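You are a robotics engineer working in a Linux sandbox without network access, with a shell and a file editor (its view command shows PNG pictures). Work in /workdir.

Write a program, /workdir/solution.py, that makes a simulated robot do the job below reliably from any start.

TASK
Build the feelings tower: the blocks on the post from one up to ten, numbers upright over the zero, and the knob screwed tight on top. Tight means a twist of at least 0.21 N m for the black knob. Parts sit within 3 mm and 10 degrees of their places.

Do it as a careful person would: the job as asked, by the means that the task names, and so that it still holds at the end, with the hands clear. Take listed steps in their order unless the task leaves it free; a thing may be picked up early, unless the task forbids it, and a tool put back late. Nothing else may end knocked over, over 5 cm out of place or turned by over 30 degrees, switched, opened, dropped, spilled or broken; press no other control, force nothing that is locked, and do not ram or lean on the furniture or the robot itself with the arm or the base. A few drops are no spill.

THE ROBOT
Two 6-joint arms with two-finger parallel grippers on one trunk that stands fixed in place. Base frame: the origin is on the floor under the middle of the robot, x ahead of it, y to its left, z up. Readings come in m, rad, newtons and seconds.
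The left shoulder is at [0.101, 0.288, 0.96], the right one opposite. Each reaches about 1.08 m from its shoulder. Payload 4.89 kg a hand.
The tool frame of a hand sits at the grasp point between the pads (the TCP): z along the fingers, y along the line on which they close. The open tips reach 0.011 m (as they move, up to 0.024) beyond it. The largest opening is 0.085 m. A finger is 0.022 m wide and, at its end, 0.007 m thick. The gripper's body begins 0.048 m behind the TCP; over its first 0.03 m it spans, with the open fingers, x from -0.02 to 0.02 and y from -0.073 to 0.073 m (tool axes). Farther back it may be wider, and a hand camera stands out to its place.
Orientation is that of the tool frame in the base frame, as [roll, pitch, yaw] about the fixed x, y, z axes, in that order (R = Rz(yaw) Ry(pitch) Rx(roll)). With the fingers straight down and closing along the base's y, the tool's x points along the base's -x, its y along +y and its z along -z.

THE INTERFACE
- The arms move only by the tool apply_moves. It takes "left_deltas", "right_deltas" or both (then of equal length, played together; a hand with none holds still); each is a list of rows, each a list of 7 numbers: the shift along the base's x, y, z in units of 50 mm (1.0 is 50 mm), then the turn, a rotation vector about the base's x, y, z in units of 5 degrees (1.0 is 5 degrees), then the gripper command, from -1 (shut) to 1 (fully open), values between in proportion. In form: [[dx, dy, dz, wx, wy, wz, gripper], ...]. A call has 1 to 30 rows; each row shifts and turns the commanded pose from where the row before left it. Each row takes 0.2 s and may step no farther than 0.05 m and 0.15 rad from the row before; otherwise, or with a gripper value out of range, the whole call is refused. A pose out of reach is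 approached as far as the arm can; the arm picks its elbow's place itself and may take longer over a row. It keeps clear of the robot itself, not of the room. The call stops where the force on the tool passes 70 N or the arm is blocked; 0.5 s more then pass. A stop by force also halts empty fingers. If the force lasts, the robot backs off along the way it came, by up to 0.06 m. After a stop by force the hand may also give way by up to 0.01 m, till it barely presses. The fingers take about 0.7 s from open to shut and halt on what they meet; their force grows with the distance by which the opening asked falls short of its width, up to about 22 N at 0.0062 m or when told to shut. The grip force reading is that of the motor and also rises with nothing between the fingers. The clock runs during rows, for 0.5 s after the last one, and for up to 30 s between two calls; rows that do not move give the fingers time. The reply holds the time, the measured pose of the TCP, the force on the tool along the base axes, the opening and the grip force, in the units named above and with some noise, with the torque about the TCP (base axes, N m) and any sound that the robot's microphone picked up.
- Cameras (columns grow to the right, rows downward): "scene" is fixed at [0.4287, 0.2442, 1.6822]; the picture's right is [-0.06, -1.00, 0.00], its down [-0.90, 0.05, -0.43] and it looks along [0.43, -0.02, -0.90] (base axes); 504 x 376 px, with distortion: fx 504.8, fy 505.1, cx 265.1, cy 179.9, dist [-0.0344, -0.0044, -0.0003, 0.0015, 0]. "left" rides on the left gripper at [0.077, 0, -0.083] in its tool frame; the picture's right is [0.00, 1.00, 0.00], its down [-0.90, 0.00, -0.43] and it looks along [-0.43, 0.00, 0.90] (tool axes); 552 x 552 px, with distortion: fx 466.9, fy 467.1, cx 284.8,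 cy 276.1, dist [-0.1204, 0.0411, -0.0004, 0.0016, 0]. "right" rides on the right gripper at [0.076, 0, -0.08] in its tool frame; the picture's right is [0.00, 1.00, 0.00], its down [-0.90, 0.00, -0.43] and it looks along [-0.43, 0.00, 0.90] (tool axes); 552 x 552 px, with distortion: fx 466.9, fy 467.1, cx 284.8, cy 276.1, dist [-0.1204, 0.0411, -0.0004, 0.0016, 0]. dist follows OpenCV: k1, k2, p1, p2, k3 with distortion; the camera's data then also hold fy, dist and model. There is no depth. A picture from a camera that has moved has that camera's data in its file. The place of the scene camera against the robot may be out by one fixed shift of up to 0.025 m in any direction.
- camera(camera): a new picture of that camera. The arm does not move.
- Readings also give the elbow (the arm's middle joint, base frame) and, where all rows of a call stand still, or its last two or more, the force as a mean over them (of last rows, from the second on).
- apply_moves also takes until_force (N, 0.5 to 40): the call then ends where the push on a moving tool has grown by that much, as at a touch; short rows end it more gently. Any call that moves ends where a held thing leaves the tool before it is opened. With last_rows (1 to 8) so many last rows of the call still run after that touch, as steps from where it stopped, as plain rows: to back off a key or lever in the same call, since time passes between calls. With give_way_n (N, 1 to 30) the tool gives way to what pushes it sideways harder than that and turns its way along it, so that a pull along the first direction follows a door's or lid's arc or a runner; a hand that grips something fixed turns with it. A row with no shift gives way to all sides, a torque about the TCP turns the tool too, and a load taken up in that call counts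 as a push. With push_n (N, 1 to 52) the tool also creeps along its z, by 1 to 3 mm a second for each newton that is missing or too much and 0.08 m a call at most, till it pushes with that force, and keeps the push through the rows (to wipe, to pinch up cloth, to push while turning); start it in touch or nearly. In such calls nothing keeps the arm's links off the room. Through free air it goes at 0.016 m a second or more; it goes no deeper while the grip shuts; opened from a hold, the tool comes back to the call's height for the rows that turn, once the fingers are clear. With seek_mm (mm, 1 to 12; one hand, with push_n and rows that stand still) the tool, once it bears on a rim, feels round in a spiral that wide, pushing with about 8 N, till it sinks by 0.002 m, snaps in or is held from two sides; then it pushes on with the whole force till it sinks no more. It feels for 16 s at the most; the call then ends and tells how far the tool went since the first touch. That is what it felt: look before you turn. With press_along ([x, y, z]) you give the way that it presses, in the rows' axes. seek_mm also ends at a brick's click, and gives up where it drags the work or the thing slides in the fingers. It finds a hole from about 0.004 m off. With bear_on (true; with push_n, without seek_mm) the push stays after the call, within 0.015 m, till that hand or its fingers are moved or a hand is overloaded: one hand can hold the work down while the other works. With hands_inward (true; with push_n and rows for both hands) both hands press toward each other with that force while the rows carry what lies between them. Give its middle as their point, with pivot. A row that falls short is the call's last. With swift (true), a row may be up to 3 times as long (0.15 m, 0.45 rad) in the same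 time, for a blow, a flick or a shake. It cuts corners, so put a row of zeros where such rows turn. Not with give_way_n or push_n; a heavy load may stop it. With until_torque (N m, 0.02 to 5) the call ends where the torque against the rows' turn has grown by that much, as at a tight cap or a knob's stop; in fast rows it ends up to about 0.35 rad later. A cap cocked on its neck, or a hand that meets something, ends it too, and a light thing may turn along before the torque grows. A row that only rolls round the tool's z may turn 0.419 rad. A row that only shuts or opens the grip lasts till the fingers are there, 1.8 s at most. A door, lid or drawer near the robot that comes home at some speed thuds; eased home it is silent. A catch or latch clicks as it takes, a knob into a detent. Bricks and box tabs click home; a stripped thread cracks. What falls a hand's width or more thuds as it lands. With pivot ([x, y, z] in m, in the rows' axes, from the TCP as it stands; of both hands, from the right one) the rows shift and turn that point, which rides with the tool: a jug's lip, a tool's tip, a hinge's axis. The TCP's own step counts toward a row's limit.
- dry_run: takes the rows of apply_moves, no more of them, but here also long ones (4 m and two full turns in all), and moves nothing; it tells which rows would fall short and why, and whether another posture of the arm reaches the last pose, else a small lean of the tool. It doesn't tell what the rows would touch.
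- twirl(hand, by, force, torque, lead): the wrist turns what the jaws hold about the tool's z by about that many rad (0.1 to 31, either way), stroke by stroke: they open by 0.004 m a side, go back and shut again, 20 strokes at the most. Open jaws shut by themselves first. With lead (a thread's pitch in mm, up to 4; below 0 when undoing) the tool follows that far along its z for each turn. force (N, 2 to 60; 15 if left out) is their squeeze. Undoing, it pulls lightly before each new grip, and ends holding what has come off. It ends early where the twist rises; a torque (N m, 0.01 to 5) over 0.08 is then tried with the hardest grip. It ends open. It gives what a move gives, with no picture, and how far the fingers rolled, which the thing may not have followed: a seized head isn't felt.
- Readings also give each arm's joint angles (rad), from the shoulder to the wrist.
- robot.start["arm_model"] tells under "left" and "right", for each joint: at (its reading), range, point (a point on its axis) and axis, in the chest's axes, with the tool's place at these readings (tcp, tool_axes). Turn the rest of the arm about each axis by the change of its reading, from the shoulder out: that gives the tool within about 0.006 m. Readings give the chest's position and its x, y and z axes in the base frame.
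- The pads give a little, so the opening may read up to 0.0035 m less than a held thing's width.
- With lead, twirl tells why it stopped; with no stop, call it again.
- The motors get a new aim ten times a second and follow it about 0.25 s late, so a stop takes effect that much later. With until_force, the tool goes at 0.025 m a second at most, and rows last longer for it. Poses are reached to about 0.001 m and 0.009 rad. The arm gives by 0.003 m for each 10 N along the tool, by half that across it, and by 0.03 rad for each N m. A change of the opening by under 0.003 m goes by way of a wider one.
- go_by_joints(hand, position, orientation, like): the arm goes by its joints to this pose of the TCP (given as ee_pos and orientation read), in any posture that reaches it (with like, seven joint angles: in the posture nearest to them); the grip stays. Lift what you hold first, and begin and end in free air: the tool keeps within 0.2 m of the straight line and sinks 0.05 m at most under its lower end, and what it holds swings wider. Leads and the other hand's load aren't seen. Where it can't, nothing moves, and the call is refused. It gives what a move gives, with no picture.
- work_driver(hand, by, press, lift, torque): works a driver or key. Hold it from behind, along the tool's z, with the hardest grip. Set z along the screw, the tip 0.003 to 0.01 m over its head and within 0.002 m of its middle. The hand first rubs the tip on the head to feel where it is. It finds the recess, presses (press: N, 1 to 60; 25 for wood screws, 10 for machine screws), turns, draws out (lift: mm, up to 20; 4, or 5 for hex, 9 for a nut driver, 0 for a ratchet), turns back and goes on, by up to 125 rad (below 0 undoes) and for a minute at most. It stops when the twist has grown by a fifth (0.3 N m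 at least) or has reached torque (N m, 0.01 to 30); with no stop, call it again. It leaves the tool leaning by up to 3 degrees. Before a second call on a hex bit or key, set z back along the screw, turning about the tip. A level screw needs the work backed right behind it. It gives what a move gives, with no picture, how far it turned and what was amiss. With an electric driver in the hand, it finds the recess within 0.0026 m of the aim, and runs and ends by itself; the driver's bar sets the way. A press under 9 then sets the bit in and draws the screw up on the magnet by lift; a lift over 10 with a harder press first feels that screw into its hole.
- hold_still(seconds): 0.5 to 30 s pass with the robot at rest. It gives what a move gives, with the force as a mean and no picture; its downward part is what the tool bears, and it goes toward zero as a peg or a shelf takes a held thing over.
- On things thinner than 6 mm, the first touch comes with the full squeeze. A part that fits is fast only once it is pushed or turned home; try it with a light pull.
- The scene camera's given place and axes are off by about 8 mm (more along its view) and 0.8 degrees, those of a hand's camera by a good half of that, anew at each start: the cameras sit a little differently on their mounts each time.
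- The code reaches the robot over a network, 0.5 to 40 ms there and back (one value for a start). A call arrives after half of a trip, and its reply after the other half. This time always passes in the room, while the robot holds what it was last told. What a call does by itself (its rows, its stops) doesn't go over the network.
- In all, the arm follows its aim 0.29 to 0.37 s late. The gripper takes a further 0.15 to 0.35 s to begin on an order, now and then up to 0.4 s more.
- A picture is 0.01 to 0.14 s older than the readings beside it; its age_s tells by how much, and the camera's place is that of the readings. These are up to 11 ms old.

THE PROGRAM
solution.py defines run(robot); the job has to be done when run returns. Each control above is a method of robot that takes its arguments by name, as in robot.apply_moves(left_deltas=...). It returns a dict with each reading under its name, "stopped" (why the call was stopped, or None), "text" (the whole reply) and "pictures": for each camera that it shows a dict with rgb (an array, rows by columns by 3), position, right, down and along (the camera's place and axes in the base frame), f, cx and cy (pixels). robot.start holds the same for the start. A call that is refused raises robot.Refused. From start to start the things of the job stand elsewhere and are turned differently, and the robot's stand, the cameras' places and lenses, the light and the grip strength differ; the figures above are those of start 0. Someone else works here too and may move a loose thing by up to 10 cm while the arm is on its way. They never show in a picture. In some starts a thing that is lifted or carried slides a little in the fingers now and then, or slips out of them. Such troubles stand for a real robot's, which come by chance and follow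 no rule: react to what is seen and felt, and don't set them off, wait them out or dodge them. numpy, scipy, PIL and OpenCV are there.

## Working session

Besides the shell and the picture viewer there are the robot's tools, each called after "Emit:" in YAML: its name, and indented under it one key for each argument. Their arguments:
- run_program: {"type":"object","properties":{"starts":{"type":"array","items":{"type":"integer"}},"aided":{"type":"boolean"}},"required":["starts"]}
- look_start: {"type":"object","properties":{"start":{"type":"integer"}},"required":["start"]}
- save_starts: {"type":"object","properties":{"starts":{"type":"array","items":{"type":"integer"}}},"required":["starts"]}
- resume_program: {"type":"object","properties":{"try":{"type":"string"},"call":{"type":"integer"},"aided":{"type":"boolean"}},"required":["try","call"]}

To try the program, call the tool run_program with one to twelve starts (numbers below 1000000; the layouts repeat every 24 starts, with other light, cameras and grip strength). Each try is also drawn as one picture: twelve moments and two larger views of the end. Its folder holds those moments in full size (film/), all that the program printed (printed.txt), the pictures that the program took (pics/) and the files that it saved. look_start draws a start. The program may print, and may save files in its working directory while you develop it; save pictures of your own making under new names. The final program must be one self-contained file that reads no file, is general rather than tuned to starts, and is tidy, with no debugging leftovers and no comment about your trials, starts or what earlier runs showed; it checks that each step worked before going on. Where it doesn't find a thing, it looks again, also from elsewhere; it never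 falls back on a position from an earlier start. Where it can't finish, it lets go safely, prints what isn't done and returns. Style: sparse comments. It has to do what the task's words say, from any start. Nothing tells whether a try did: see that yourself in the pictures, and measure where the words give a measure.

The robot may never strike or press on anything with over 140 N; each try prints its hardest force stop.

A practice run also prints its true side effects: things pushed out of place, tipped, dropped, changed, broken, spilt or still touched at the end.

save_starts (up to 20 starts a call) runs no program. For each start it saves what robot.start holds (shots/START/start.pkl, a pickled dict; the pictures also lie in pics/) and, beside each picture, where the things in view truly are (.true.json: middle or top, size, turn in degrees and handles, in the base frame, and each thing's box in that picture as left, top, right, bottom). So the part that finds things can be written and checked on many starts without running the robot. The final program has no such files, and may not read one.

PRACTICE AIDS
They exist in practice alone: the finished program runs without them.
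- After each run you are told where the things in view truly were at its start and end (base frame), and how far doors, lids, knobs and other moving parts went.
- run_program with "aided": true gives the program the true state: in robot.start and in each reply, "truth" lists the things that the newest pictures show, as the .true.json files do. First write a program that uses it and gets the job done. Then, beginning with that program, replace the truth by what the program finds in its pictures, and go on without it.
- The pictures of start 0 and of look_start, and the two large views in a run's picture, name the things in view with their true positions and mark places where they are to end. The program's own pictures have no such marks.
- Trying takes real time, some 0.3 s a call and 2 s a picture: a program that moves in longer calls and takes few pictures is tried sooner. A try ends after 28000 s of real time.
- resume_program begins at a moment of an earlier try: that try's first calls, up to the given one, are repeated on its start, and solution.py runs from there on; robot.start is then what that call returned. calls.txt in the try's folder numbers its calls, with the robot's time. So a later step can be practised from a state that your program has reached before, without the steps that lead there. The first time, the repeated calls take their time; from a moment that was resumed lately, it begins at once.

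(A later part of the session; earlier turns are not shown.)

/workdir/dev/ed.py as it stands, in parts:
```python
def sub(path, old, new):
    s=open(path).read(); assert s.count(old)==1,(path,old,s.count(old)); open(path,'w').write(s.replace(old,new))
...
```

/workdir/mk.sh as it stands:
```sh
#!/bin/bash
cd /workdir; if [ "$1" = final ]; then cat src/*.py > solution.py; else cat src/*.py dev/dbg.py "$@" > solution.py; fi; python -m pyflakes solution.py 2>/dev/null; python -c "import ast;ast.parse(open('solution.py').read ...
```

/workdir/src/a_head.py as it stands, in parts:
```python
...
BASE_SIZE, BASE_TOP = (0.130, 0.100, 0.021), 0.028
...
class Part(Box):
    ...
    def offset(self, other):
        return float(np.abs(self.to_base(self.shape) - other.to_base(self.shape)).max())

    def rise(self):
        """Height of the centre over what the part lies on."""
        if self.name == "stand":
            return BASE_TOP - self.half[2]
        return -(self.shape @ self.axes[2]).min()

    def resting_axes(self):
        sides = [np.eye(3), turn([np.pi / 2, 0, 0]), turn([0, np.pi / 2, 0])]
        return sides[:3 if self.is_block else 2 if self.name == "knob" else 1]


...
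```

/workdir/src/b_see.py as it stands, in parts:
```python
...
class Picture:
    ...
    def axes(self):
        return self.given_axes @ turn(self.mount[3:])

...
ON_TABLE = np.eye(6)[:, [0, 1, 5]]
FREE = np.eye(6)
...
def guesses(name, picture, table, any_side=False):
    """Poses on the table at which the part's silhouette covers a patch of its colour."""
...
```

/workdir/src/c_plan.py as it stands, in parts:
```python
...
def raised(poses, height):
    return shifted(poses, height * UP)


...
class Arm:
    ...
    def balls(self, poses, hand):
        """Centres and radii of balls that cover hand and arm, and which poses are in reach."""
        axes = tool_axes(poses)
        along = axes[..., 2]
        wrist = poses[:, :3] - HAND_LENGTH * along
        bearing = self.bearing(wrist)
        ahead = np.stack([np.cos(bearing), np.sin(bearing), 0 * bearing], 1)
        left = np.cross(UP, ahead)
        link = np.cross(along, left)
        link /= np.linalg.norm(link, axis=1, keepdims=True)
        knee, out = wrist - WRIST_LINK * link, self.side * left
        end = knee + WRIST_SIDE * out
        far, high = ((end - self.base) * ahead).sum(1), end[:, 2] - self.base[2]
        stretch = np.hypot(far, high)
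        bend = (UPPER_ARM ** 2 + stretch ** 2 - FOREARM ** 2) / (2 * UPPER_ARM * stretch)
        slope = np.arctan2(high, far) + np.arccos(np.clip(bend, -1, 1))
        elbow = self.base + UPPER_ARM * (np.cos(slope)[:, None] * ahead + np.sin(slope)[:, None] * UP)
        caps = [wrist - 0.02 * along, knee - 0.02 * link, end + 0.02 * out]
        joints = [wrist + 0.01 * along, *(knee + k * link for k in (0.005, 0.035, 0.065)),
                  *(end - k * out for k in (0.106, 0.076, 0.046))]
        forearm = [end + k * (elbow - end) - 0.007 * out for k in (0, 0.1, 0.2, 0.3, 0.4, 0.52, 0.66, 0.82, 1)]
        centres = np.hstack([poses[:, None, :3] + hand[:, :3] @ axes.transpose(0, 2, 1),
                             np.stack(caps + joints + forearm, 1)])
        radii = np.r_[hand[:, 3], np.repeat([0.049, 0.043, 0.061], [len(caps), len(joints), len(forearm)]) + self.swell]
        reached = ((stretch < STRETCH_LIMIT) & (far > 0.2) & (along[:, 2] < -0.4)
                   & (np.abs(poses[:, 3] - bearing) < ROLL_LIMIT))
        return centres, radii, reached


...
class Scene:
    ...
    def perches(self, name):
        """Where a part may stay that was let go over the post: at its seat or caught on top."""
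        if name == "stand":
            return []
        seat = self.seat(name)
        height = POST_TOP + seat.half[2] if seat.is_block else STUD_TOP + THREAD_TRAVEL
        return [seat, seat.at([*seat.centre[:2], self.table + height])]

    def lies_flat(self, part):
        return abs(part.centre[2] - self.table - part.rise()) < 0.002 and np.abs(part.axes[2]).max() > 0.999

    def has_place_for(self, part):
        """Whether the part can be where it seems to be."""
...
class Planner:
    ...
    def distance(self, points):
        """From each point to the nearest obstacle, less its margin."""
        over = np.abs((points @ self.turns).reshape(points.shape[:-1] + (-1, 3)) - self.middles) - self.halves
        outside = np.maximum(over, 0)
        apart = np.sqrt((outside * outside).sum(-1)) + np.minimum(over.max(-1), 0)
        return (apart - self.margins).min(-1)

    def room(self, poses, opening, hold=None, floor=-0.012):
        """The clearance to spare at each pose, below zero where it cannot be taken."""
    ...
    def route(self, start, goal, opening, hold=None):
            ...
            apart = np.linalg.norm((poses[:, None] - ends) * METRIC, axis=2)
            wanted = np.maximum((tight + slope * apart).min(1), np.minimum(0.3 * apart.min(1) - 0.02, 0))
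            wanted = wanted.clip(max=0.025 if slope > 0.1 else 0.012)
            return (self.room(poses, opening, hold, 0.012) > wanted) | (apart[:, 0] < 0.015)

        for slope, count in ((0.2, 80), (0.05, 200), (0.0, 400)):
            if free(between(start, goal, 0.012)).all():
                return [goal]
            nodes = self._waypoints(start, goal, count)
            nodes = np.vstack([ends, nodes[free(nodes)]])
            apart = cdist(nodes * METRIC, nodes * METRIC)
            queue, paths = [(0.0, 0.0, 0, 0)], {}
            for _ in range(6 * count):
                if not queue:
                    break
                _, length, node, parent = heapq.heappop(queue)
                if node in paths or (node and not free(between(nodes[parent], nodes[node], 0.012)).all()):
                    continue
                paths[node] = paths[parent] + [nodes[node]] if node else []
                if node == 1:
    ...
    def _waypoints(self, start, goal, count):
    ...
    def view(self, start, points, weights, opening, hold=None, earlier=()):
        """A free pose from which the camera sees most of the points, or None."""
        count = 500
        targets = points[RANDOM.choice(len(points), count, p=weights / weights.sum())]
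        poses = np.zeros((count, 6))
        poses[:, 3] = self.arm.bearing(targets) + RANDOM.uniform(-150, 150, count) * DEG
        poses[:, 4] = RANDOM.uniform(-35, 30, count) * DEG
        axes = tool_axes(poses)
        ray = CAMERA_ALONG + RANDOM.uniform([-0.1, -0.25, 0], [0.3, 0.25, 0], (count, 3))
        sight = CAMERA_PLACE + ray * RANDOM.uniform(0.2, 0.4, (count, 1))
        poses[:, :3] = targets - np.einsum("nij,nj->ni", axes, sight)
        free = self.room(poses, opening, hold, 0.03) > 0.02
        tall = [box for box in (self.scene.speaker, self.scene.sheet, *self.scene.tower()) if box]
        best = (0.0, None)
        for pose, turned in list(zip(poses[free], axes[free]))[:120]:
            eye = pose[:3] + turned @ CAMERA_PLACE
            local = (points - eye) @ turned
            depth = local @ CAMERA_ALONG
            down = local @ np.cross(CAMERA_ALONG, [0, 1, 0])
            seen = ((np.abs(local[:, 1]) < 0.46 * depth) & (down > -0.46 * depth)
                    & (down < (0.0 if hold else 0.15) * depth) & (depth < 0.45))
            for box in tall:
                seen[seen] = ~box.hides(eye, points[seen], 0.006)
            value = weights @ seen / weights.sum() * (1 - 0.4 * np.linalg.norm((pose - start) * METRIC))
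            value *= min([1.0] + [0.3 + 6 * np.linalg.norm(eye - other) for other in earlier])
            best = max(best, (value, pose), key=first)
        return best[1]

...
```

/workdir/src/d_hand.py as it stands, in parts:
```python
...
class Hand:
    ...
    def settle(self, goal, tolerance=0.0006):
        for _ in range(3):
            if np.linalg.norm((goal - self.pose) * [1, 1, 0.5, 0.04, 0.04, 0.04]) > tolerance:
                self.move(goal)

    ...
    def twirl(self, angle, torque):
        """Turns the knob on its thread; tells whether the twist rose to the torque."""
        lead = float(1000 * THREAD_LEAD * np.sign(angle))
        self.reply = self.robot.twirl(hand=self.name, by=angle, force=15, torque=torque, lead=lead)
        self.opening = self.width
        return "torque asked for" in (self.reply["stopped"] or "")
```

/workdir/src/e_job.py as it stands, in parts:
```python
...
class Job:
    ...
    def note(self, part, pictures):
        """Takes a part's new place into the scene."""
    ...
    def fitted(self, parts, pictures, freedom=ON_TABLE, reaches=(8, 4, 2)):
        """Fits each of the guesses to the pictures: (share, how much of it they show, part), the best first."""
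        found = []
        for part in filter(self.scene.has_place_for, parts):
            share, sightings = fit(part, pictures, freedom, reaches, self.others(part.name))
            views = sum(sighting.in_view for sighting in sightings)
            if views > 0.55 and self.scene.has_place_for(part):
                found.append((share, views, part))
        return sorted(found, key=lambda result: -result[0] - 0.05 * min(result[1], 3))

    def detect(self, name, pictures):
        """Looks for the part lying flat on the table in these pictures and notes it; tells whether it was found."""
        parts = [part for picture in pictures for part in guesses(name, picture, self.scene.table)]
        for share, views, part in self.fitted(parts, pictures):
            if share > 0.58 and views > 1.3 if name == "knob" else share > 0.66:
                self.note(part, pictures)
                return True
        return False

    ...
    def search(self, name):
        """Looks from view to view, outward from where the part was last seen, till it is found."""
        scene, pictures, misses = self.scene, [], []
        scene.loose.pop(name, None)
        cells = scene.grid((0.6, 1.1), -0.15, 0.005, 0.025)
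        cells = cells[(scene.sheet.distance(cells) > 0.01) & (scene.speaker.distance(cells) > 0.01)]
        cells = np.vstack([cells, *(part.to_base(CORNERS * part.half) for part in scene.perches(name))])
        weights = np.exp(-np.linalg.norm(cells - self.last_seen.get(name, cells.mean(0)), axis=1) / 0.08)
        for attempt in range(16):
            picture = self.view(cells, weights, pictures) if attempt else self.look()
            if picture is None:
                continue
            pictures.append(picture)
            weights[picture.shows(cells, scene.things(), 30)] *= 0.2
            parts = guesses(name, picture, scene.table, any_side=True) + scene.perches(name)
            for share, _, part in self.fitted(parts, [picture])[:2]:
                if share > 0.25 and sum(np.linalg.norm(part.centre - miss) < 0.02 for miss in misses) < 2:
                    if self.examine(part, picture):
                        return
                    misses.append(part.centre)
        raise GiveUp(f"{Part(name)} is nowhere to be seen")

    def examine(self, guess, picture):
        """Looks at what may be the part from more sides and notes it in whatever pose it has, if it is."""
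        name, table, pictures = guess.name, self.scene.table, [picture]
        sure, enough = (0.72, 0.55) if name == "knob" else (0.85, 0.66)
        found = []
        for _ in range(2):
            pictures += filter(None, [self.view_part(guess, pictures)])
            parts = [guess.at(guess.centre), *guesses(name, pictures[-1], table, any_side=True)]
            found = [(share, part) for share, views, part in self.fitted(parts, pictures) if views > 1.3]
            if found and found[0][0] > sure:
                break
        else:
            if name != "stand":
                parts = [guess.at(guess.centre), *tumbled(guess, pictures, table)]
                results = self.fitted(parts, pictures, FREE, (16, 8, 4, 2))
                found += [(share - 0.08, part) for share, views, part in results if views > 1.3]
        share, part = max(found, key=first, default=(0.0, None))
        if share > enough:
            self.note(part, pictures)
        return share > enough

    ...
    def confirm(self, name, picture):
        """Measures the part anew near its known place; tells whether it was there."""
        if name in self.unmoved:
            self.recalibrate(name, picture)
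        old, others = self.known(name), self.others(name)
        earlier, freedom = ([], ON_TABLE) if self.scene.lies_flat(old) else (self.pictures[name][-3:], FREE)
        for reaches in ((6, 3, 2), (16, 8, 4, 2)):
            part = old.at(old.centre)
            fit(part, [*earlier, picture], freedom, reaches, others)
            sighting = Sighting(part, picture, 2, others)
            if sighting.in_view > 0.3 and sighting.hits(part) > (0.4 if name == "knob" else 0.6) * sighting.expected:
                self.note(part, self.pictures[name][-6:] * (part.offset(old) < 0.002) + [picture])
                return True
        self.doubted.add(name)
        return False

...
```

```bash
cd /workdir; tail -n +301 src/e_job.py; cat dev/dbg.py dev/inj.py dev/ed.py
```

```text
        doubted, self.doubted = self.doubted | {name}, self.doubted | set(scene.loose)
        self.look()
        self.doubted &= doubted
        if name not in self.doubted and np.linalg.norm(self.known(name).centre - part.centre) < 0.003:
            scene.unseen += tips
        raise Retry(f"the hand met something on its way down to {part}")

    def pick(self, part):
        """Takes the part in a grasp that leads to the tower, or brings it nearer to one."""
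        hand, scene, name = self.hand, self.scene, part.name
        grasp = self.planner(name).best_grasp(part)
        if grasp is None:
            return self.coax(part)
        width, opening = grasp[1].width, grasp[1].opening
        pose = self.approach(name, grasp[0], opening)
        self.descend(name, pose)
        hand.grip(0.0)
        if not -0.005 < hand.width - width < 0.004:
            hand.grip(opening)
            hand.move(raised(pose, LOOK_HEIGHT))
            self.doubted.add(name)
            raise Retry(f"the fingers did not close on {part}")
        scene.unseen.clear()
        hand.hold = Hold(scene.loose.pop(name), hand.pose[:3], tool_axes(hand.pose))
        if scene.post().distance(part.centre) < 0.006:
            clear = raised(pose, scene.table + STUD_TOP + 0.025 - part.centre[2])
            lifted = not hand.feel(clear, 8 if part.is_block else 2.5)
        else:
            lifted = hand.move(raised(pose, LOOK_HEIGHT), step=0.03)
        if not lifted or not self.inspect() and part.is_block:
            hand.feel(pose, 4)
            self.note(self.let_go(lambda here: raised(here, LOOK_HEIGHT)), [])
            self.doubted.add(name)
            raise Retry(f"{part} did not come up in the fingers")

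    def coax(self, part):
        """Shifts a part out of a corner with the shut fingers of either hand."""
        self.doubted.add(part.name)
        self.travel(LEFT_REST)
        shifts = self.planner(part.name).shifts(part)[:2]
        shifts += [0.028 * unit(shift) for shift in shifts]
        best = (-0.003, None)
        for shift, hand, on_top in itertools.product(shifts, (self.hand, self.helper), (False, True)):
            room, start, end = self.planner(part.name, hand).stroke(part, shift, on_top)
            best = max(best, (room, (hand, start, end, shift, 0.001 * on_top)), key=first)
            if room > 0.0025:
                break
        if best[1] is None:
            self.scene.unseen.clear()
            raise Retry(f"there is no way to get at {part}")
        hand, start, end, shift, press = best[1]
        self.travel(raised(start, 0.025), 0.0, hand)
        hand.settle(raised(start, 0.025))
        hand.feel(raised(start, -5 * press), 3)
        if hand.pose[2] < start[2] + 0.008 and not hand.leant:
            hand.feel(raised(hand.pose + end - start, -press), 10)
            self.last_seen[part.name] = part.centre + shift
        hand.move(raised(hand.pose, 0.025))
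        self.scene.loose.pop(part.name)
        self.rest_helper()

    def let_go(self, then):
        """Opens the fingers and takes them away; returns the part as it was left."""
        hand = self.hand
        hold, hand.hold = hand.hold, None
        part = hold.placed(hand.pose)
        self.last_seen[part.name] = part.centre
        hand.grip(hold.opening)
        hand.move(then(hand.pose))
        return part

    def lay_down(self):
        """Lays the held part on the table, turned a step nearer to what the tower needs."""
        hand = self.hand
        for _ in range(3):
            plan = self.planner().laying([hand.hold], self.last_seen[hand.hold.part.name])
            if plan is None:
                raise GiveUp(f"there is no place to lay {hand.hold.part} down")
            pose = plan[1]
            self.travel(raised(pose, 0.03))
            hand.feel(raised(pose, -0.001), 4)
            if hand.pose[2] < pose[2] + 0.008:
                break
            hand.move(raised(pose, LOOK_HEIGHT))
            self.inspect()
        part = self.let_go(lambda here: raised(here, LOOK_HEIGHT))
        lowest = np.abs(part.axes[2]).argmax()
        up = part.axes[:, lowest] * np.sign(part.axes[2, lowest])
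        part.axes = turn(np.cross(up, UP)) @ part.axes
        part.centre[2] = self.scene.table + part.rise()
        self.note(part, [])

    def line_up(self):
        """Brings the held part over the post; returns the pose that seats it, or None."""
        hand = self.hand
        poses = self.planner().mounting(hand.hold)
        if poses is None:
            return None
        self.travel(stood_back(poses[1]))
        self.inspect()
        if not self.confirm("stand", self.latest):
            raise Retry("the stand is not where it was")
        for _ in range(3):
            poses = self.planner().mounting(hand.hold)
            if poses is None:
                return None
            if np.linalg.norm(hand.pose[:3] - poses[1][:3]) < 0.004:
                hand.settle(poses[1])
                return poses[0]
            hand.move(poses[1], step=0.03)
            self.inspect()
        return None

    def thread(self, name):
        """Carries the held block down the post to its seat and lets it go there."""
        hand, scene = self.hand, self.scene
        for _ in range(4):
            goal = self.line_up()
            if goal is None:
                return self.lay_down()
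            over = hand.pose
            on_post = max(goal[2], over[2] - 0.034)
            hand.feel(np.r_[goal[:2], on_post - 0.001, goal[3:]], 7)
            if hand.pose[2] < on_post + 0.008:
                break
            hand.move(over)
        else:
            return self.lay_down()
        for attempt in range(6):
            if hand.pose[2] < goal[2] + 0.002:
                break
            if attempt:
                self.inspect()
                gap = hand.hold.placed(hand.pose).centre[2] - scene.seat(name).centre[2]
                goal[2] = hand.pose[2] - gap
                if gap < 0.002:
                    break
            goal[:2] = hand.pose[:2] + np.clip(0.0004 * hand.force()[:2], -0.002, 0.002)
            hand.feel(raised(goal, -0.001), 8 + 2 * attempt)
        self.let_go(withdrawn)
        if not self.seated(name):
            self.doubted.add(name)
            raise Retry(f"block {name} is not seen at its seat")
        scene.stacked = name

    def screw(self):
        """Sets the held knob on the stud and turns it tight while the right hand holds the stand."""
        hand = self.hand
        for _ in range(3):
            goal = self.line_up()
            if goal is None:
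                return self.lay_down()
            over = hand.pose
            hand.feel(goal, 3)
            if hand.pose[2] < goal[2] + THREAD_TRAVEL + 0.002:
                break
            hand.move(over)
        else:
            if self.knob_fell:
                # A knob that will not sink onto the stud has its hole on top.
                hand.hold.part.axes = hand.hold.part.axes @ np.diag([1.0, -1, -1])
                return self.lay_down()
            hand.feel(goal, 3)
        hold, hand.hold = hand.hold, None
        self.last_seen["knob"] = self.scene.seat("knob").centre
        self.doubted.add("knob")
        tight = False
        if not hand.twirl(4 * np.pi, STARTING_TORQUE):
            torque = TIGHT_TORQUE if self.hold_stand() else UNHELD_TORQUE
            tight = any(hand.twirl(5 * np.pi, torque) for _ in range(4))
        gap = self.knob_gap()
        self.tight = tight and gap is not None and gap < 0.0025
        if gap is not None and not self.tight:
            self.unscrew(raised(goal, gap), hold)
        self.rest_helper()
        if not self.tight:
            self.knob_fell = True
            raise Retry("the knob did not go home")

    def knob_gap(self):
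        """Feels how far the knob's top stands above its place; None if there is no knob on the stud."""
        hand = self.hand
        top = np.r_[hand.pose[:2], self.scene.table + STUD_TOP + KNOB_HEIGHT / 2 + tip_reach(0), hand.pose[3], 0, 0]
        hand.move(raised(top, 0.02))
        hand.grip(0.0)
        hand.feel(raised(top, -0.007), 3)
        gap = hand.pose[2] - top[2]
        hand.move(raised(top, 0.02))
        return gap if gap > -0.005 else None

    def unscrew(self, pose, hold):
        """Takes the knob off the stud again."""
        hand = self.hand
        hand.grip(hold.opening)
        hand.feel(pose, 6)
        for _ in range(3):
            hand.twirl(-7 * np.pi, 2 * TIGHT_TORQUE)
            if abs(hand.width - hold.width) < 0.004:
                hand.hold, hand.opening = hold, 0.0
                self.doubted.discard("knob")
                break
        hand.feel(raised(hand.pose, 0.025), 6)

    def hold_stand(self):
        """Presses the stand's base down with the right hand's fingertips; tells whether that can be done."""
        helper, stand = self.helper, self.scene.stand
        spots = stand.to_base(np.array([(x, y, stand.half[2]) for x in (-0.046, -0.023, 0, 0.023, 0.046)
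                                        for y in (-0.033, 0, 0.033)]))
        poses = np.array([(*spot - aimed(azimuth, tilt) @ [0.011, 0, tip_reach(0)], azimuth, tilt, 0)
                          for spot in spots for tilt in np.array([35, 42, 50]) * DEG
                          for azimuth in helper.arm.bearing(spot) + np.arange(-40, 41, 10) * DEG])
        rooms = self.planner(hand=helper).column_room(raised(poses, 0.015), 0.0, 0.02) - 0.005 * poses[:, 4]
        for pose in poses[np.argsort(-rooms)[:min(3, (rooms > -0.005).sum())]]:
            with contextlib.suppress(Retry):
                self.travel(raised(pose, 0.02), 0.0, helper)
                if helper.feel(raised(pose, -0.004), 4) and helper.pose[2] < pose[2] + 0.006:
                    return helper.play([helper.row()] * 8, push_n=20, press_along=[0, 0, -1], bear_on=True)
                helper.move(raised(pose, 0.02))
        return False

    def rest_helper(self):
        helper = self.helper
        if np.linalg.norm(helper.pose[:3] - RIGHT_REST[:3]) > 0.05:
            if helper.read("force")[2] > 8:
                helper.move(raised(helper.pose, 0.025))
            self.travel(RIGHT_REST, 0.0, helper)

    def recover(self, name):
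        """Frees the fingers after the part has slipped out of them."""
        hand = self.hand
        near_post = self.scene.post().distance(hand.hold.placed(hand.pose).centre) < 0.02
        self.let_go(withdrawn if near_post else lambda here: raised(here, 0.02))
        self.doubted.add(name)
        self.knob_fell |= name == "knob"

    def done(self, name):
        return self.tight if name == "knob" else self.scene.stacked >= name

    def step(self, name):
        """Takes one part as far toward its place in the tower as one grasp can."""
        scene = self.scene
        self.rest_helper()
        if "stand" in self.doubted or not scene.stacked:
            self.locate("stand")
        if not self.hand.hold:
            part = self.locate(name)
            if part.is_block and part.offset(scene.seat(name)) < 0.005:
                scene.stacked = scene.loose.pop(name).name
                return
            self.pick(part)
        if self.hand.hold and name == "knob":
            self.screw()
        elif self.hand.hold:
            self.thread(name)

    def add(self, name):
        """Puts one part into the tower, planning anew whenever something goes amiss."""
        setbacks = 0
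        for _ in range(24):
            try:
                self.step(name)
            except Slipped:
                print(f"Trying again: {Part(name)} slipped from the fingers")
                self.recover(name)
            except Retry as reason:
                print(f"Trying again: {reason}")
                setbacks += 1
                if setbacks % 3 == 0 and not self.hand.hold:
                    self.doubted.add(name)
            if self.done(name):
                return
        raise GiveUp(f"{Part(name)} could not be put on")

    def clear_off(self):
        """Lays down what is still held and takes both hands away from the work."""
        if self.scene.wall is None:
            return
        for step in (lambda: self.hand.hold and self.lay_down(), self.rest_helper, lambda: self.travel(LEFT_REST)):
            with contextlib.suppress(GiveUp, Retry, Slipped, self.robot.Refused):
                step()


def run(robot):
    job = Job(robot)
    try:
        job.survey()
        for name in (*BLOCKS, "knob"):
            job.add(name)
    except (GiveUp, robot.Refused) as reason:
        print(f"Stopped: {reason}.")
    finally:
        job.clear_off()
    left = [str(Part(name)) for name in (*BLOCKS, "knob") if not job.done(name)]
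    print(f"Not in place: {', '.join(left)}." if left else "The tower is built and the knob is tight.")


# ---- development wrapper: records every call and prints a trace
import pickle, time, traceback, functools
TRACE = []
def say(*a):
    line = '%6.1f ' % CLOCK[0] + ' '.join(str(x) for x in a)
    TRACE.append(line)
CLOCK = [0.0]
def fmt(x):
    if isinstance(x, Part): return '%s%s yaw %.0f up %.2f' % (x.name, (x.centre * 1e3).round(1).tolist(), x.yaw / DEG, x.axes[2, 2])
    if isinstance(x, np.ndarray) and x.shape == (6,): return '(%s|%s)' % (' '.join('%.1f' % v for v in x[:3] * 1e3), ' '.join('%.1f' % v for v in x[3:] / DEG))
    if isinstance(x, Picture): return 'pic%d' % x.number
    if isinstance(x, Hold): return 'hold%s' % (x.part.centre * 1e3).round(1).tolist()
    if isinstance(x, (tuple, list)): return '[' + ' '.join(fmt(y) for y in x[:3]) + ('' if len(x) < 4 else ' ..%d' % len(x)) + ']'
    if isinstance(x, np.ndarray): return str(x.round(3).tolist()) if x.size < 7 else 'array'
    if isinstance(x, float): return '%.4g' % x
    return 'fn' if callable(x) else str(x)
DEPTH = [0]
def traced(cls, name, after=None, before=False):
    f = getattr(cls, name)
    @functools.wraps(f)
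    def g(self, *a, **k):
        if before: say(' ' * DEPTH[0] + '> ' + name, *map(fmt, a))
        DEPTH[0] += 1; t0 = time.process_time()
        try: r = f(self, *a, **k)
        finally: DEPTH[0] -= 1
        if not before: say(' ' * DEPTH[0] + name, *map(fmt, a), '->', fmt(r), after(self, *a) if after else '', '' if time.process_time() - t0 < 2 else 'cpu%.0f' % (time.process_time() - t0))
        return r
    setattr(cls, name, g)
for n in ('pick', 'coax', 'lay_down', 'thread', 'screw', 'search', 'hold_stand', 'survey', 'unscrew', 'recover'):
    traced(Job, n, before=True)
traced(Job, 'detect', lambda j, n, p: fmt(j.known(n))); traced(Job, 'knob_gap'); traced(Job, 'examine', lambda j, g, p: fmt(j.known(g.name)));traced(Job, 'fitted'); traced(Job, 'seated', lambda j, *a: fmt(LASTFIT[1]) + ' share %.2f' % LASTFIT[0]); traced(Hand, 'twirl', lambda h, *a: fmt(h.pose) + ' rolled %s w %s' % (h.reply.get('fingers rolled'), h.width))
traced(Job, 'confirm', lambda j, n, p: fmt(j.known(n)) + ' share %.2f' % LASTFIT[0])
traced(Job, 'inspect', lambda j: fmt(j.hand.hold) + ' ' + fmt(j.hand.hold.placed(j.hand.pose)) + ' share %.2f' % LASTFIT[0])
traced(Hand, 'feel', lambda h, *a: fmt(h.pose) + ' F %s' % h.read('force').tolist()); traced(Hand, 'force'); traced(Hand, 'grip', lambda h, *a: h.width)
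traced(Planner, 'best_grasp'); traced(Planner, 'shifts'); traced(Planner, 'stroke'); traced(Planner, 'route')
LASTFIT = [0.0, None]
_fit = fit
def fit(*a, **k):
    r = _fit(*a, **k); LASTFIT[:] = r[0], a[0]; return r
_read = read_print
def read_print(part, *a):
    r = _read(part, *a); say(' ' * DEPTH[0] + 'print', fmt(part), 'lead %.2f' % r); return r
_init = Picture.__init__
def _numbered(self, data, *a, **k):
    _init(self, data, *a, **k); self.number = data.get('number', -1)
Picture.__init__ = _numbered
class Recorder:
    def __init__(self, robot):
        self.robot, self.start, self.Refused = robot, robot.start, robot.Refused
        self.log = [('start', {}, self.slim(robot.start))]
    def slim(self, o):
        o = dict(o)
        if o.get('pictures'): o['pictures'] = {c: {k: v for k, v in p.items() if k != 'rgb'} for c, p in o['pictures'].items()}
        return o
    def __getattr__(self, name):
        def call(**k):
            o = getattr(self.robot, name)(**k)
            for p in (o.get('pictures') or {}).values(): p['number'] = len(self.log)
            self.log.append((name, k, self.slim(o))); CLOCK[0] = o.get('time_s', CLOCK[0])
            odd = [x for x in o if not x.startswith(('left_', 'right_', 'chest', 'stopped', 'stops so', 'hardest')) and 'joints allow' not in x and x not in ('taken', 'text', 'time_s', 'pictures', 'truth', 'fingers rolled', 'strokes')]
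            if odd: say('!! call', len(self.log) - 1, [(x, o[x]) for x in odd])
            if o.get('stopped') and 'as much as was asked' not in o['stopped']: say('!! call', len(self.log) - 1, o['stopped'])
            return o
        return call
_job_init = Job.__init__
JOBS = []
def _keep(self, robot):
    _job_init(self, robot); JOBS.append(self)
Job.__init__ = _keep
_run, _print = run, print
def print(*a):
    say('PRINT', *a); _print('%.0f' % CLOCK[0], *a)
def run(robot, save=True):
    r = Recorder(robot); t0 = time.process_time()
    try: _run(r)
    except Exception:
        say(traceback.format_exc()); _print(traceback.format_exc()[-500:])
        if not save: raise
    finally:
        s = JOBS[-1].scene
        say('room', s.wall, s.speaker and s.speaker.centre.round(3), s.sheet and s.sheet.to_base(np.array([-.098, 0, -.14])).round(3), 'table', s.table, (JOBS[-1].mount * 1e3).round(1))
        _print('calls', len(r.log), 'cpu %.0f' % (time.process_time() - t0), 'odd', sum('!!' in x for x in TRACE))
        if save:
            pickle.dump(r.log, open('log.pkl', 'wb')); open('trace.txt', 'w').write('\n'.join(TRACE) + '\n')


# ---- development: drops every part once on purpose, to practise the recovery
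DROPPED, DICE = set(), np.random.default_rng(int(time.time()))
def let_fall(job):
    hand = job.hand; say('INJECT drop', fmt(hand.hold.placed(hand.pose)))
    DROPPED.add(hand.hold.part.name)
    hand.robot.apply_moves(left_deltas=[[0] * 6 + [1]]); hand.play([hand.row()])
_line_up = Job.line_up
def line_up(self):
    hand = self.hand; name = hand.hold.part.name
    poses = self.planner().mounting(hand.hold)
    if name in DROPPED or poses is None: return _line_up(self)
    kind = DICE.choice(['way', 'near', 'over'], p=[.45, .35, .2])
    if kind == 'way':
        path = [hand.pose, *self.planner().route(hand.pose, stood_back(poses[1]), hand.hold.width, hand.hold)]
        k = DICE.integers(1, len(path))
        hand.move(*path[1:k], path[k - 1] + DICE.uniform(.2, 1) * (path[k] - path[k - 1]))
    elif kind == 'near':
        self.travel(stood_back(poses[1])); hand.move(poses[1] + DICE.uniform(.1, .8) * (stood_back(poses[1]) - poses[1]))
    else: _line_up(self)
    let_fall(self)
Job.line_up = line_up
_search = Job.search
def search(self, name):
    try: _search(self, name)
    finally:
        words = 'zero one two three four five six seven eight nine ten'.split()
        for n, k, o in self.robot.log[::-1]:
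            t = [t for t in o.get('truth') or [] if (name if isinstance(name, str) else 'number %s block' % words[name]) in str(t.get('name'))]
            if t: say('TRUTH', {k: v for k, v in t[0].items() if k not in ('box', 'size', 'handles', 'name')}); break
        if self.known(name): say('FOUND', fmt(self.known(name)), self.known(name).axes[2].round(2))
Job.search = search
def sub(path, old, new):
    s=open(path).read(); assert s.count(old)==1,(path,old,s.count(old)); open(path,'w').write(s.replace(old,new))
def cut(path, a, b, new):
    s=open(path).read(); i=s.index(a); j=s.index(b,i) if b else len(s); open(path,'w').write(s[:i]+new+s[j:])
A,B,C,D,E=('/workdir/src/'+n+'.py' for n in ('a_head','b_see','c_plan','d_hand','e_job'))
```

```bash
cd /workdir; ls runs; ls runs/* | head -40; for f in runs/*/*/trace.txt runs/*/trace.txt; do [ -f $f ] && grep -q twirl $f && { echo $f; grep -A22 '> screw' $f | grep -E 'twirl|feel|knob_gap' | cut -c1-200; }; done | tail -60
```

```text
002_start1
004_start0
005_start0
006_start1
006_start10
006_start11
006_start12
006_start15
006_start16
006_start18
006_start19
006_start2
006_start21
006_start23
006_start4
007_start13
007_start16
008_start27
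008_start28
008_start37
008_start45
009_start28
010_start24
010_start29
runs/002_start1:
pics

runs/004_start0:
calls.txt
film
film.png
log.pkl
pics
printed.txt
solution.py

runs/005_start0:
calls.txt
film
film.png
log.pkl
pics
printed.txt
solution.py

runs/006_start1:
calls.txt
film
film.png
log.pkl
pics
printed.txt
solution.py

runs/006_start10:
calls.txt
film
film.png
log.pkl
pics
printed.txt
solution.py

runs/006_start11:
runs/008_start27/trace.txt
 509.0   feel (779.4 420.2 759.1|10.8 24.1 0.0) 4 -> False (778.9 421.2 759.1|10.3 24.3 -0.4) F [0.6, 0.0, 2.5] 
 517.3  feel (786.7 422.9 759.2|10.8 0.0 0.0) 6 -> False (787.4 423.7 759.3|10.7 0.2 -0.0) F [0.5, -0.4, 0.1] 
 529.0  feel (808.1 234.1 967.2|-3.9 0.2 0.0) 3 -> True (807.7 234.4 974.4|-3.7 0.4 0.1) F [0.0, -0.3, 0.6] 
 582.0  twirl 12.57 ->  (807.5 234.5 972.0|-3.7 0.4 0.7) rolled 12.566 
 588.4   feel (763.4 187.6 778.2|2.2 50.0 0.0) 4 -> True (765.0 188.1 781.7|2.1 50.0 0.1) F [0.7, -0.7, 1.4] 
 656.5  twirl 15.71 ->  (806.9 234.5 971.6|-3.7 0.4 0.9) rolled 15.708 
 707.5  twirl 15.71 -> the twist at the wrist rose to the torque asked for (807.6 235.1 970.5|-23.5 0.6 0.6) rolled 9.268 
runs/008_start28/trace.txt
 714.2  feel (790.6 201.4 969.6|-6.5 0.0 0.0) 3 -> True (791.0 202.0 976.3|-6.3 0.2 -0.2) F [-1.0, 0.2, 0.7] 
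 768.3  twirl 12.57 ->  (792.1 201.0 974.8|-6.0 0.0 -0.7) rolled 12.566 
 775.7   feel (751.1 250.8 778.9|-4.3 50.0 0.0) 4 -> False (750.3 250.3 781.5|-4.6 50.1 -0.3) F [-0.3, 1.0, 3.1] 
 847.2  twirl 15.71 ->  (792.6 201.6 972.7|-5.6 0.3 -0.8) rolled 15.708 
 899.2  twirl 15.71 -> the twist at the wrist rose to the torque asked for (790.9 200.7 970.1|19.1 0.9 -0.5) rolled 9.669 
runs/008_start37/trace.txt
 416.9  feel (849.8 286.3 966.8|0.0 0.0 0.0) 3 -> True (849.2 286.6 974.5|0.2 0.2 -0.0) F [-1.8, -0.7, -0.3] 
 471.0  twirl 12.57 ->  (849.7 286.5 972.5|0.3 0.3 0.1) rolled 12.566 
 477.9   feel (827.7 226.8 778.3|22.3 50.0 0.0) 4 -> True (828.4 226.4 781.9|22.0 50.1 -0.4) F [0.6, -0.4, 1.1] 
 547.2  twirl 15.71 ->  (850.0 286.5 969.7|0.4 0.4 0.1) rolled 15.708 
 598.1  twirl 15.71 -> the twist at the wrist rose to the torque asked for (850.2 286.9 968.9|28.5 1.0 0.8) rolled 9.704 
runs/008_start45/trace.txt
 476.6  feel (896.9 192.3 965.9|-6.4 0.2 0.0) 3 -> True (896.7 192.1 973.9|-6.4 0.3 -0.1) F [0.5, -0.5, -0.4] 
 530.6  twirl 12.57 ->  (897.6 192.2 972.1|-5.9 0.9 0.3) rolled 12.566 
 537.5   feel (837.4 211.7 778.4|31.4 50.0 0.0) 4 -> True (837.7 211.3 781.6|31.4 50.0 -0.0) F [0.0, 0.1, 0.3] 
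 607.7  twirl 15.71 ->  (897.6 192.0 968.8|-5.5 1.6 1.0) rolled 15.708 
 659.6  twirl 15.71 -> the twist at the wrist rose to the torque asked for (897.5 193.1 965.7|26.8 1.4 1.5) rolled 9.704 
runs/010_start29/trace.txt
 868.5  feel (726.9 303.6 759.5|1.6 -0.0 -0.0) 6 -> False (726.5 303.7 759.3|1.6 0.1 -0.0) F [0.0, 0.4, 0.7] 
 878.0  feel (823.7 219.8 967.4|-4.9 -0.1 0.0) 3 -> True (823.5 219.9 974.7|-5.1 -0.2 -0.2) F [-0.2, 1.5, 0.3] 
 930.3  twirl 12.57 0.15 -> False (823.9 219.5 972.6|-4.9 -0.6 -1.3) rolled 12.566 w 0.0435 
 936.6   feel (788.5 166.7 778.6|10.4 50.0 0.0) 4 -> True (788.8 166.7 781.8|10.0 49.9 -0.4) F [0.7, -0.1, 0.0] 
1006.1  twirl 15.71 0.34 -> False (824.3 219.0 972.1|-5.0 -0.7 -1.9) rolled 15.708 w 0.0435 
1055.5  twirl 15.71 0.34 -> True (824.6 218.8 973.5|-24.6 -0.9 -2.3) rolled 9.303 w 0.0432 
1060.4   feel (824.6 218.8 976.6|-24.6 0.0 0.0) 3 -> True (825.2 218.4 982.9|-24.6 0.2 0.1) F [0.5, 0.2, 1.3] 
1061.5  knob_gap -> -0.0007316  
```

```bash
cd /workdir; cat dev/p1.py; cat dev/lib.py; cat dev/rp.py
```

```text
import sys;sys.path.insert(0,'dev')
from lib import *; from tr import *; import time,pickle
OFF=dict(enumerate([0,.05,0,.05,.05,.05,0,.05,.05,.05,0,.05,0,.1,.05,.05,.15,.05,.05,.05,0,.05,.05,.15]))
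def scene_of(s):
    T=truth(s);sc=Scene();o=OFF[s]
    for n,t in T.items():
        p=Part(n);p=p.at([*t['centre'][:2],.73+p.rise()],yawed(t['yaw']*DEG))
        if n=='stand': sc.stand=p
        else: sc.loose[n]=p
    sc.wall=.568+o;sc.speaker=Box([.857,-.083+o,.73+.0625],np.eye(3),SPEAKER_SIZE)
    c,ax=pickle.load(open('/workdir/dev/sheets.pkl','rb'))[s];sc.sheet=Box(c+[.003,0,0],ax,(.2,.46,.34))
    return sc
def rest_balls(arm,pose):
    c,r,_=arm.balls(pose[None],hand_balls(.085));return c[0,r>.01],r[r>.01]
def play(sc,st,names,cur=None):
    arm=Arm(st,'left');R=Arm(st,'right');out=[];cur=np.array([.8,.2,1.03,-90*DEG,10*DEG,0]) if cur is None else cur
    def go(goal,op,hold=None):
        nonlocal cur
        if Planner(sc,arm).route(cur,goal,op,hold) is None: out.append('NOROUTE')
        cur=goal
    for n in names:
        for k in range(9):
            P=Planner(sc,arm,n);part=sc.loose[n];g=P.best_grasp(part)
            if not g:
                go(LEFT_REST,.085);shifts=P.shifts(part)[:2];shifts+=[.028*unit(x) for x in shifts];best=(-.003,None)
                for shift,a,top in itertools.product(shifts,(arm,R),(0,1)):
                    room,p,e=Planner(sc,a,n,None if a is arm else rest_balls(arm,LEFT_REST)).stroke(part,shift,top);best=max(best,(room,(a,p,e,shift,top)),key=first)
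                    if room>.0025: break
                if not best[1]: out.append(f'{n}:NOGRASP({len(shifts)})');break
                a,p,e,shift,top=best[1]
                if a is arm: go(raised(p,.025),0);cur=raised(e,.025)
                elif Planner(sc,R,None,rest_balls(arm,LEFT_REST)).route(RIGHT_REST,raised(p,.025),0) is None: out.append('NOROUTE-R')
                part.centre=part.centre+shift
                if a is R and Planner(sc,R,n,rest_balls(arm,LEFT_REST)).route(raised(e,.025),RIGHT_REST,0) is None: out.append('NOROUTE-RB')
                out.append('%s%s(%s|%s|%.1f)'%('LR'[a is R],('PUSH','DRAW')[top],' '.join('%.0f'%v for v in p[3:]/DEG),(shift[:2]*100).round().astype(int),best[0]*1e3));continue
            pose,hold=g;go(raised(pose,LOOK_HEIGHT),hold.opening);del sc.loose[n];hold=Hold(hold.placed(pose),pose[:3],tool_axes(pose));m=P.mounting(hold)
            if m:
                go(stood_back(m[1]),hold.width,hold);cur=withdrawn(m[0]) if n!='knob' else raised(m[0],.035);out.append(f'{n}');break
            l=P.laying([hold],part.centre)
            if not l: out.append('NOLAY');break
            go(raised(l[1],.03),hold.width,hold);cur=raised(l[1],LOOK_HEIGHT);sc.loose[n]=hold.placed(l[1]);out.append(f'[{pose[3]/DEG:.0f}/{pose[4]/DEG:.0f} {np.linalg.norm(sc.loose[n].centre-part.centre)*100:.0f}cm]')
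        else: out.append('LOOP')
        sc.loose.pop(n,None)
        if n!='knob': sc.stacked=n
    go(LEFT_REST,0)
    return out
if __name__=='__main__':
  for s in map(int,sys.argv[1:]) if sys.argv[1:] else range(24):
    t0=time.time();out=play(scene_of(s),pickle.load(open(f'shots/{s}/start.pkl','rb')),list(range(1,11))+['knob'])
    print(s,'t%.1f'%(time.time()-t0),' '.join(out),flush=True)
def why(P,pose,op,n=1):
    c,r,ok=P.arm.balls(pose[None],hand_balls(op));c=c[0];out=[]
    for i,(b,m) in enumerate(P.scene.obstacles(n)):
        d=b.distance(c)-r-m
        if d.min()<.006: out.append((getattr(b,'name',None) or (b.half*2).round(2).tolist(),int(d.argmin()),round(d.min()*1e3)))
    return out
import glob
exec(''.join(open(f).read() for f in sorted(glob.glob('/workdir/src/[a-z]_*.py'))))
"""replay helpers: pictures of a run"""
import sys;sys.path.insert(0,'/workdir/dev')
from lib import *; import pickle,os,json
def log_of(d): return pickle.load(open(d+'/log.pkl','rb'))
def files_of(d,L,cam='left'):
    """call number -> picture file"""
    fs=sorted(glob.glob(d+'/pics/*_%s.json'%cam));out={};j=0
    for i,(m,k,o) in enumerate(L):
        p=(o.get('pictures') or {}).get(cam)
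        if p:
            for jj in range(j,len(fs)):
                if np.allclose(json.load(open(fs[jj]))['position'],p['position'],atol=2e-4):
                    out[i]=fs[jj][:-4]+'png';j=jj+1;break
    return out
def data_of(L,F,i,cam='left'):
    p=dict(L[i][2]['pictures'][cam]);p['rgb']=cv2.imread(F[i])[...,::-1].copy();p['number']=i;return p
class Replay:
    """answers the program's calls from a log, as long as the methods agree"""
    class Refused(Exception): pass
    class End(Exception): pass
    def __init__(s,d,upto=None):
        s.L=log_of(d);s.F=files_of(d,s.L);s.i=0;s.start=s.L[0][2];s.upto=upto or len(s.L)-1
    def __getattr__(s,name):
        def call(**k):
            s.i+=1
            if s.i>s.upto or s.L[s.i][0]!=name: raise Replay.End((s.i,name))
            o=dict(s.L[s.i][2])
            if name=='camera': o['pictures']={'left':data_of(s.L,s.F,s.i)}
            return o
        return call
```

```bash
cd /workdir; cat > /tmp/e1.py <<'EOF'
import sys;sys.path.insert(0,'/workdir/dev')
from ed import *
sub(C,"[0.049, 0.043, 0.061]","[0.049, 0.043, 0.064]")
sub(C,'''    def lies_flat(self, part):
        return abs(part.centre[2] - self.table - part.rise()) < 0.002 and np.abs(part.axes[2]).max() > 0.999

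''','''    def free_corner(self):
        """The least x and y over which a part is carried: well on the table and off the sound desk."""
        return np.array([0.66, self.speaker.centre[1] + 0.1])

''')
sub(A,'''    def resting_axes(self):''','''    def lies_flat(self):
        return np.abs(self.axes[2]).max() > 0.9999

    def resting_axes(self):''')
sub(C,'''            nodes = self._waypoints(start, goal, count)
''','''            nodes = self._waypoints(start, goal, count)
            if hold:
                nodes[:, :2] = nodes[:, :2].clip(min=np.minimum(ends[:, :2].min(0), self.scene.free_corner()))
''')
sub(C,'''        free = self.room(poses, opening, hold, 0.03) > 0.02
''','''        free = self.room(poses, opening, hold, 0.03) > 0.02
        if hold:
            free &= (poses[:, :2] > self.scene.free_corner()).all(1)
''')
sub(E,'''        for part in filter(self.scene.has_place_for, parts):
''','''        for part in parts if freedom is FREE else filter(self.scene.has_place_for, parts):
''')
sub(E,'''    def detect(self, name, pictures):''','''    def candidates(self, name, picture):
        """Poses in which the picture may show the part: on any side, on the table or on the stand's base."""
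        scene = self.scene
        parts = guesses(name, picture, scene.table, any_side=True)
        if name != "stand":
            parts += [part for part in guesses(name, picture, scene.table + BASE_TOP, any_side=True)
                      if scene.stand.distance(part.centre) < part.rise() + 0.001]
        return parts

    def detect(self, name, pictures):''')
sub(E,'''            parts = guesses(name, picture, scene.table, any_side=True) + scene.perches(name)
''','''            parts = self.candidates(name, picture) + scene.perches(name)
''')
sub(E,'''*guesses(name, pictures[-1], table, any_side=True)]''','''*self.candidates(name, pictures[-1])]''')
sub(E,'''        earlier, freedom = ([], ON_TABLE) if self.scene.lies_flat(old) else (self.pictures[name][-3:], FREE)
''','''        earlier, freedom = ([], ON_TABLE) if old.lies_flat() else (self.pictures[name][-3:], FREE)
''')
sub(E,'''                self.note(part, self.pictures[name][-6:] * (part.offset(old) < 0.002) + [picture])
''','''                self.note(part, (self.pictures[name][-6:] if part.offset(old) < 0.002 else earlier) + [picture])
''')
sub(E,'''            tight = any(hand.twirl(5 * np.pi, torque) for _ in range(4))
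''','''            for _ in range(4):
                if not tight:
                    hand.settle(raised(goal, 0.002), 0.0015)
                    tight = hand.twirl(5 * np.pi, torque)
''')
EOF
python /tmp/e1.py; export OMP_NUM_THREADS=1; (python dev/p1.py 0 1 2 3 4 5 6 7 8 9 10 11 > /tmp/pa.txt 2>&1 &) ; python dev/p1.py 12 13 14 15 16 17 18 19 20 21 22 23 > /tmp/pb.txt 2>&1; sleep 20; cat /tmp/pa.txt /tmp/pb.txt
```

```text
0 t6.0 1 [70/40 6cm] 2 3 4 5 [17/31 16cm] 6 7 [6/8 4cm] 8 [39/0 1cm] 9 10 knob
1 t6.0 1 [-1/0 1cm] 2 [77/40 6cm] 3 4 [-105/-8 2cm] 5 [-84/8 20cm] 6 7 [5/0 2cm] 8 9 10 knob
2 t7.4 [-4/40 4cm] 1 [-19/0 3cm] 2 [-10/0 1cm] 3 4 [-64/-16 1cm] 5 [30/0 2cm] 6 7 8 9 [-10/0 1cm] 10 knob
3 t9.7 [-59/-8 0cm] 1 [31/0 2cm] 2 3 4 5 [-41/31 13cm] 6 7 [68/0 1cm] 8 [13/0 1cm] 9 10 [76/24 9cm] knob
4 t52.9 RPUSH(-140 -20 15|[-1  3]|-1.6) LDRAW(142 -56 3|[-1  2]|3.6) [98/-56 19cm] 1 [-22/-16 1cm] 2 [14/0 1cm] 3 4 5 6 7 [5/24 1cm] 8 9 10 knob
5 t8.5 [-57/16 1cm] 1 [76/31 5cm] 2 [6/0 1cm] 3 [16/0 6cm] 4 [39/0 1cm] 5 6 [-91/0 3cm] 7 [-86/31 20cm] 8 [97/8 1cm] 9 10 knob
6 t5.1 [-16/0 1cm] 1 [39/0 2cm] 2 [-6/0 1cm] 3 4 [-21/0 1cm] 5 [5/8 2cm] 6 [73/31 1cm] 7 [-0/0 3cm] 8 [77/24 5cm] 9 10 knob
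7 t4.5 [-12/40 6cm] 1 2 3 4 [-76/0 1cm] 5 6 7 8 [98/16 2cm] 9 10 knob
12 t12.0 1 [45/-8 1cm] 2 [-28/0 2cm] 3 [11/0 4cm] 4 [-25/-16 1cm] 5 [-7/31 23cm] 6 [67/8 2cm] 7 [11/0 1cm] 8 [-38/0 1cm] 9 [-36/0 1cm] 10 knob
13 t4.8 [-18/0 1cm] 1 2 [22/0 1cm] 3 [-79/0 0cm] 4 5 6 [40/0 0cm] 7 8 9 10 [47/8 6cm] knob
14 t10.5 1 2 3 [-26/-8 0cm] 4 [-4/-16 1cm] 5 [-25/-8 1cm] 6 7 [49/0 2cm] 8 [-1/50 2cm] 9 10 knob
15 t8.9 [-62/40 21cm] 1 [-75/-8 1cm] 2 3 4 5 6 [-111/-50 30cm] 7 [30/0 2cm] 8 [-16/0 1cm] 9 10 knob
16 t5.0 1 2 3 4 5 [-102/16 1cm] 6 7 8 [82/24 1cm] 9 10 [20/16 5cm] knob
17 t5.4 1 [5/0 3cm] 2 3 4 5 [-47/0 2cm] 6 7 8 9 10 knob
18 t11.3 LDRAW(143 -55 1|[0 4]|7.9) 1 2 [49/0 1cm] 3 4 [34/31 1cm] 5 [-35/16 6cm] 6 7 8 9 10 [67/40 12cm] knob
19 t8.4 [-70/16 11cm] 1 2 3 4 5 [-16/24 27cm] 6 7 [-0/0 1cm] 8 [-127/-24 12cm] 9 10 [43/16 6cm] knob
20 t7.8 [-87/0 1cm] 1 [86/40 8cm] 2 [-13/-8 3cm] 3 [13/-8 0cm] 4 5 6 [29/40 1cm] 7 8 [-90/-8 2cm] 9 10 [86/24 11cm] knob
21 t4.9 1 [23/0 1cm] 2 [39/8 6cm] 3 [-29/0 0cm] 4 5 6 7 [-39/24 9cm] 8 9 10 knob
22 t5.5 [-18/40 6cm] 1 2 [74/0 3cm] 3 4 5 [46/-8 3cm] 6 [-68/-40 0cm] 7 8 9 10 knob
23 t4.9 1 2 3 4 5 6 7 [-46/24 2cm] 8 9 10 [88/24 7cm] knob
```

```bash
cd /workdir; sleep 15; tail -n 4 /tmp/pa.txt; ./mk.sh
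```

```text
8 t9.4 [-10/40 7cm] 1 [52/-8 3cm] 2 [1/0 1cm] 3 4 [-16/0 3cm] 5 [-8/0 4cm] 6 [4/0 1cm] 7 [-34/8 1cm] 8 [-4/0 2cm] 9 10 [-14/24 7cm] knob
9 t6.3 [-66/40 3cm] 1 [74/-8 11cm] 2 3 4 [96/24 1cm] 5 [-8/40 25cm] 6 7 8 9 10 knob
10 t5.0 1 2 3 4 5 [125/-16 6cm] 6 [20/0 0cm] 7 8 [45/0 0cm] 9 10 knob
11 t11.5 [-55/16 7cm] 1 [9/0 2cm] 2 3 [-16/31 5cm] 4 [96/40 2cm] 5 [-21/40 22cm] 6 [-6/0 1cm] 7 [-19/0 3cm] 8 [-50/-40 1cm] 9 10 knob
```

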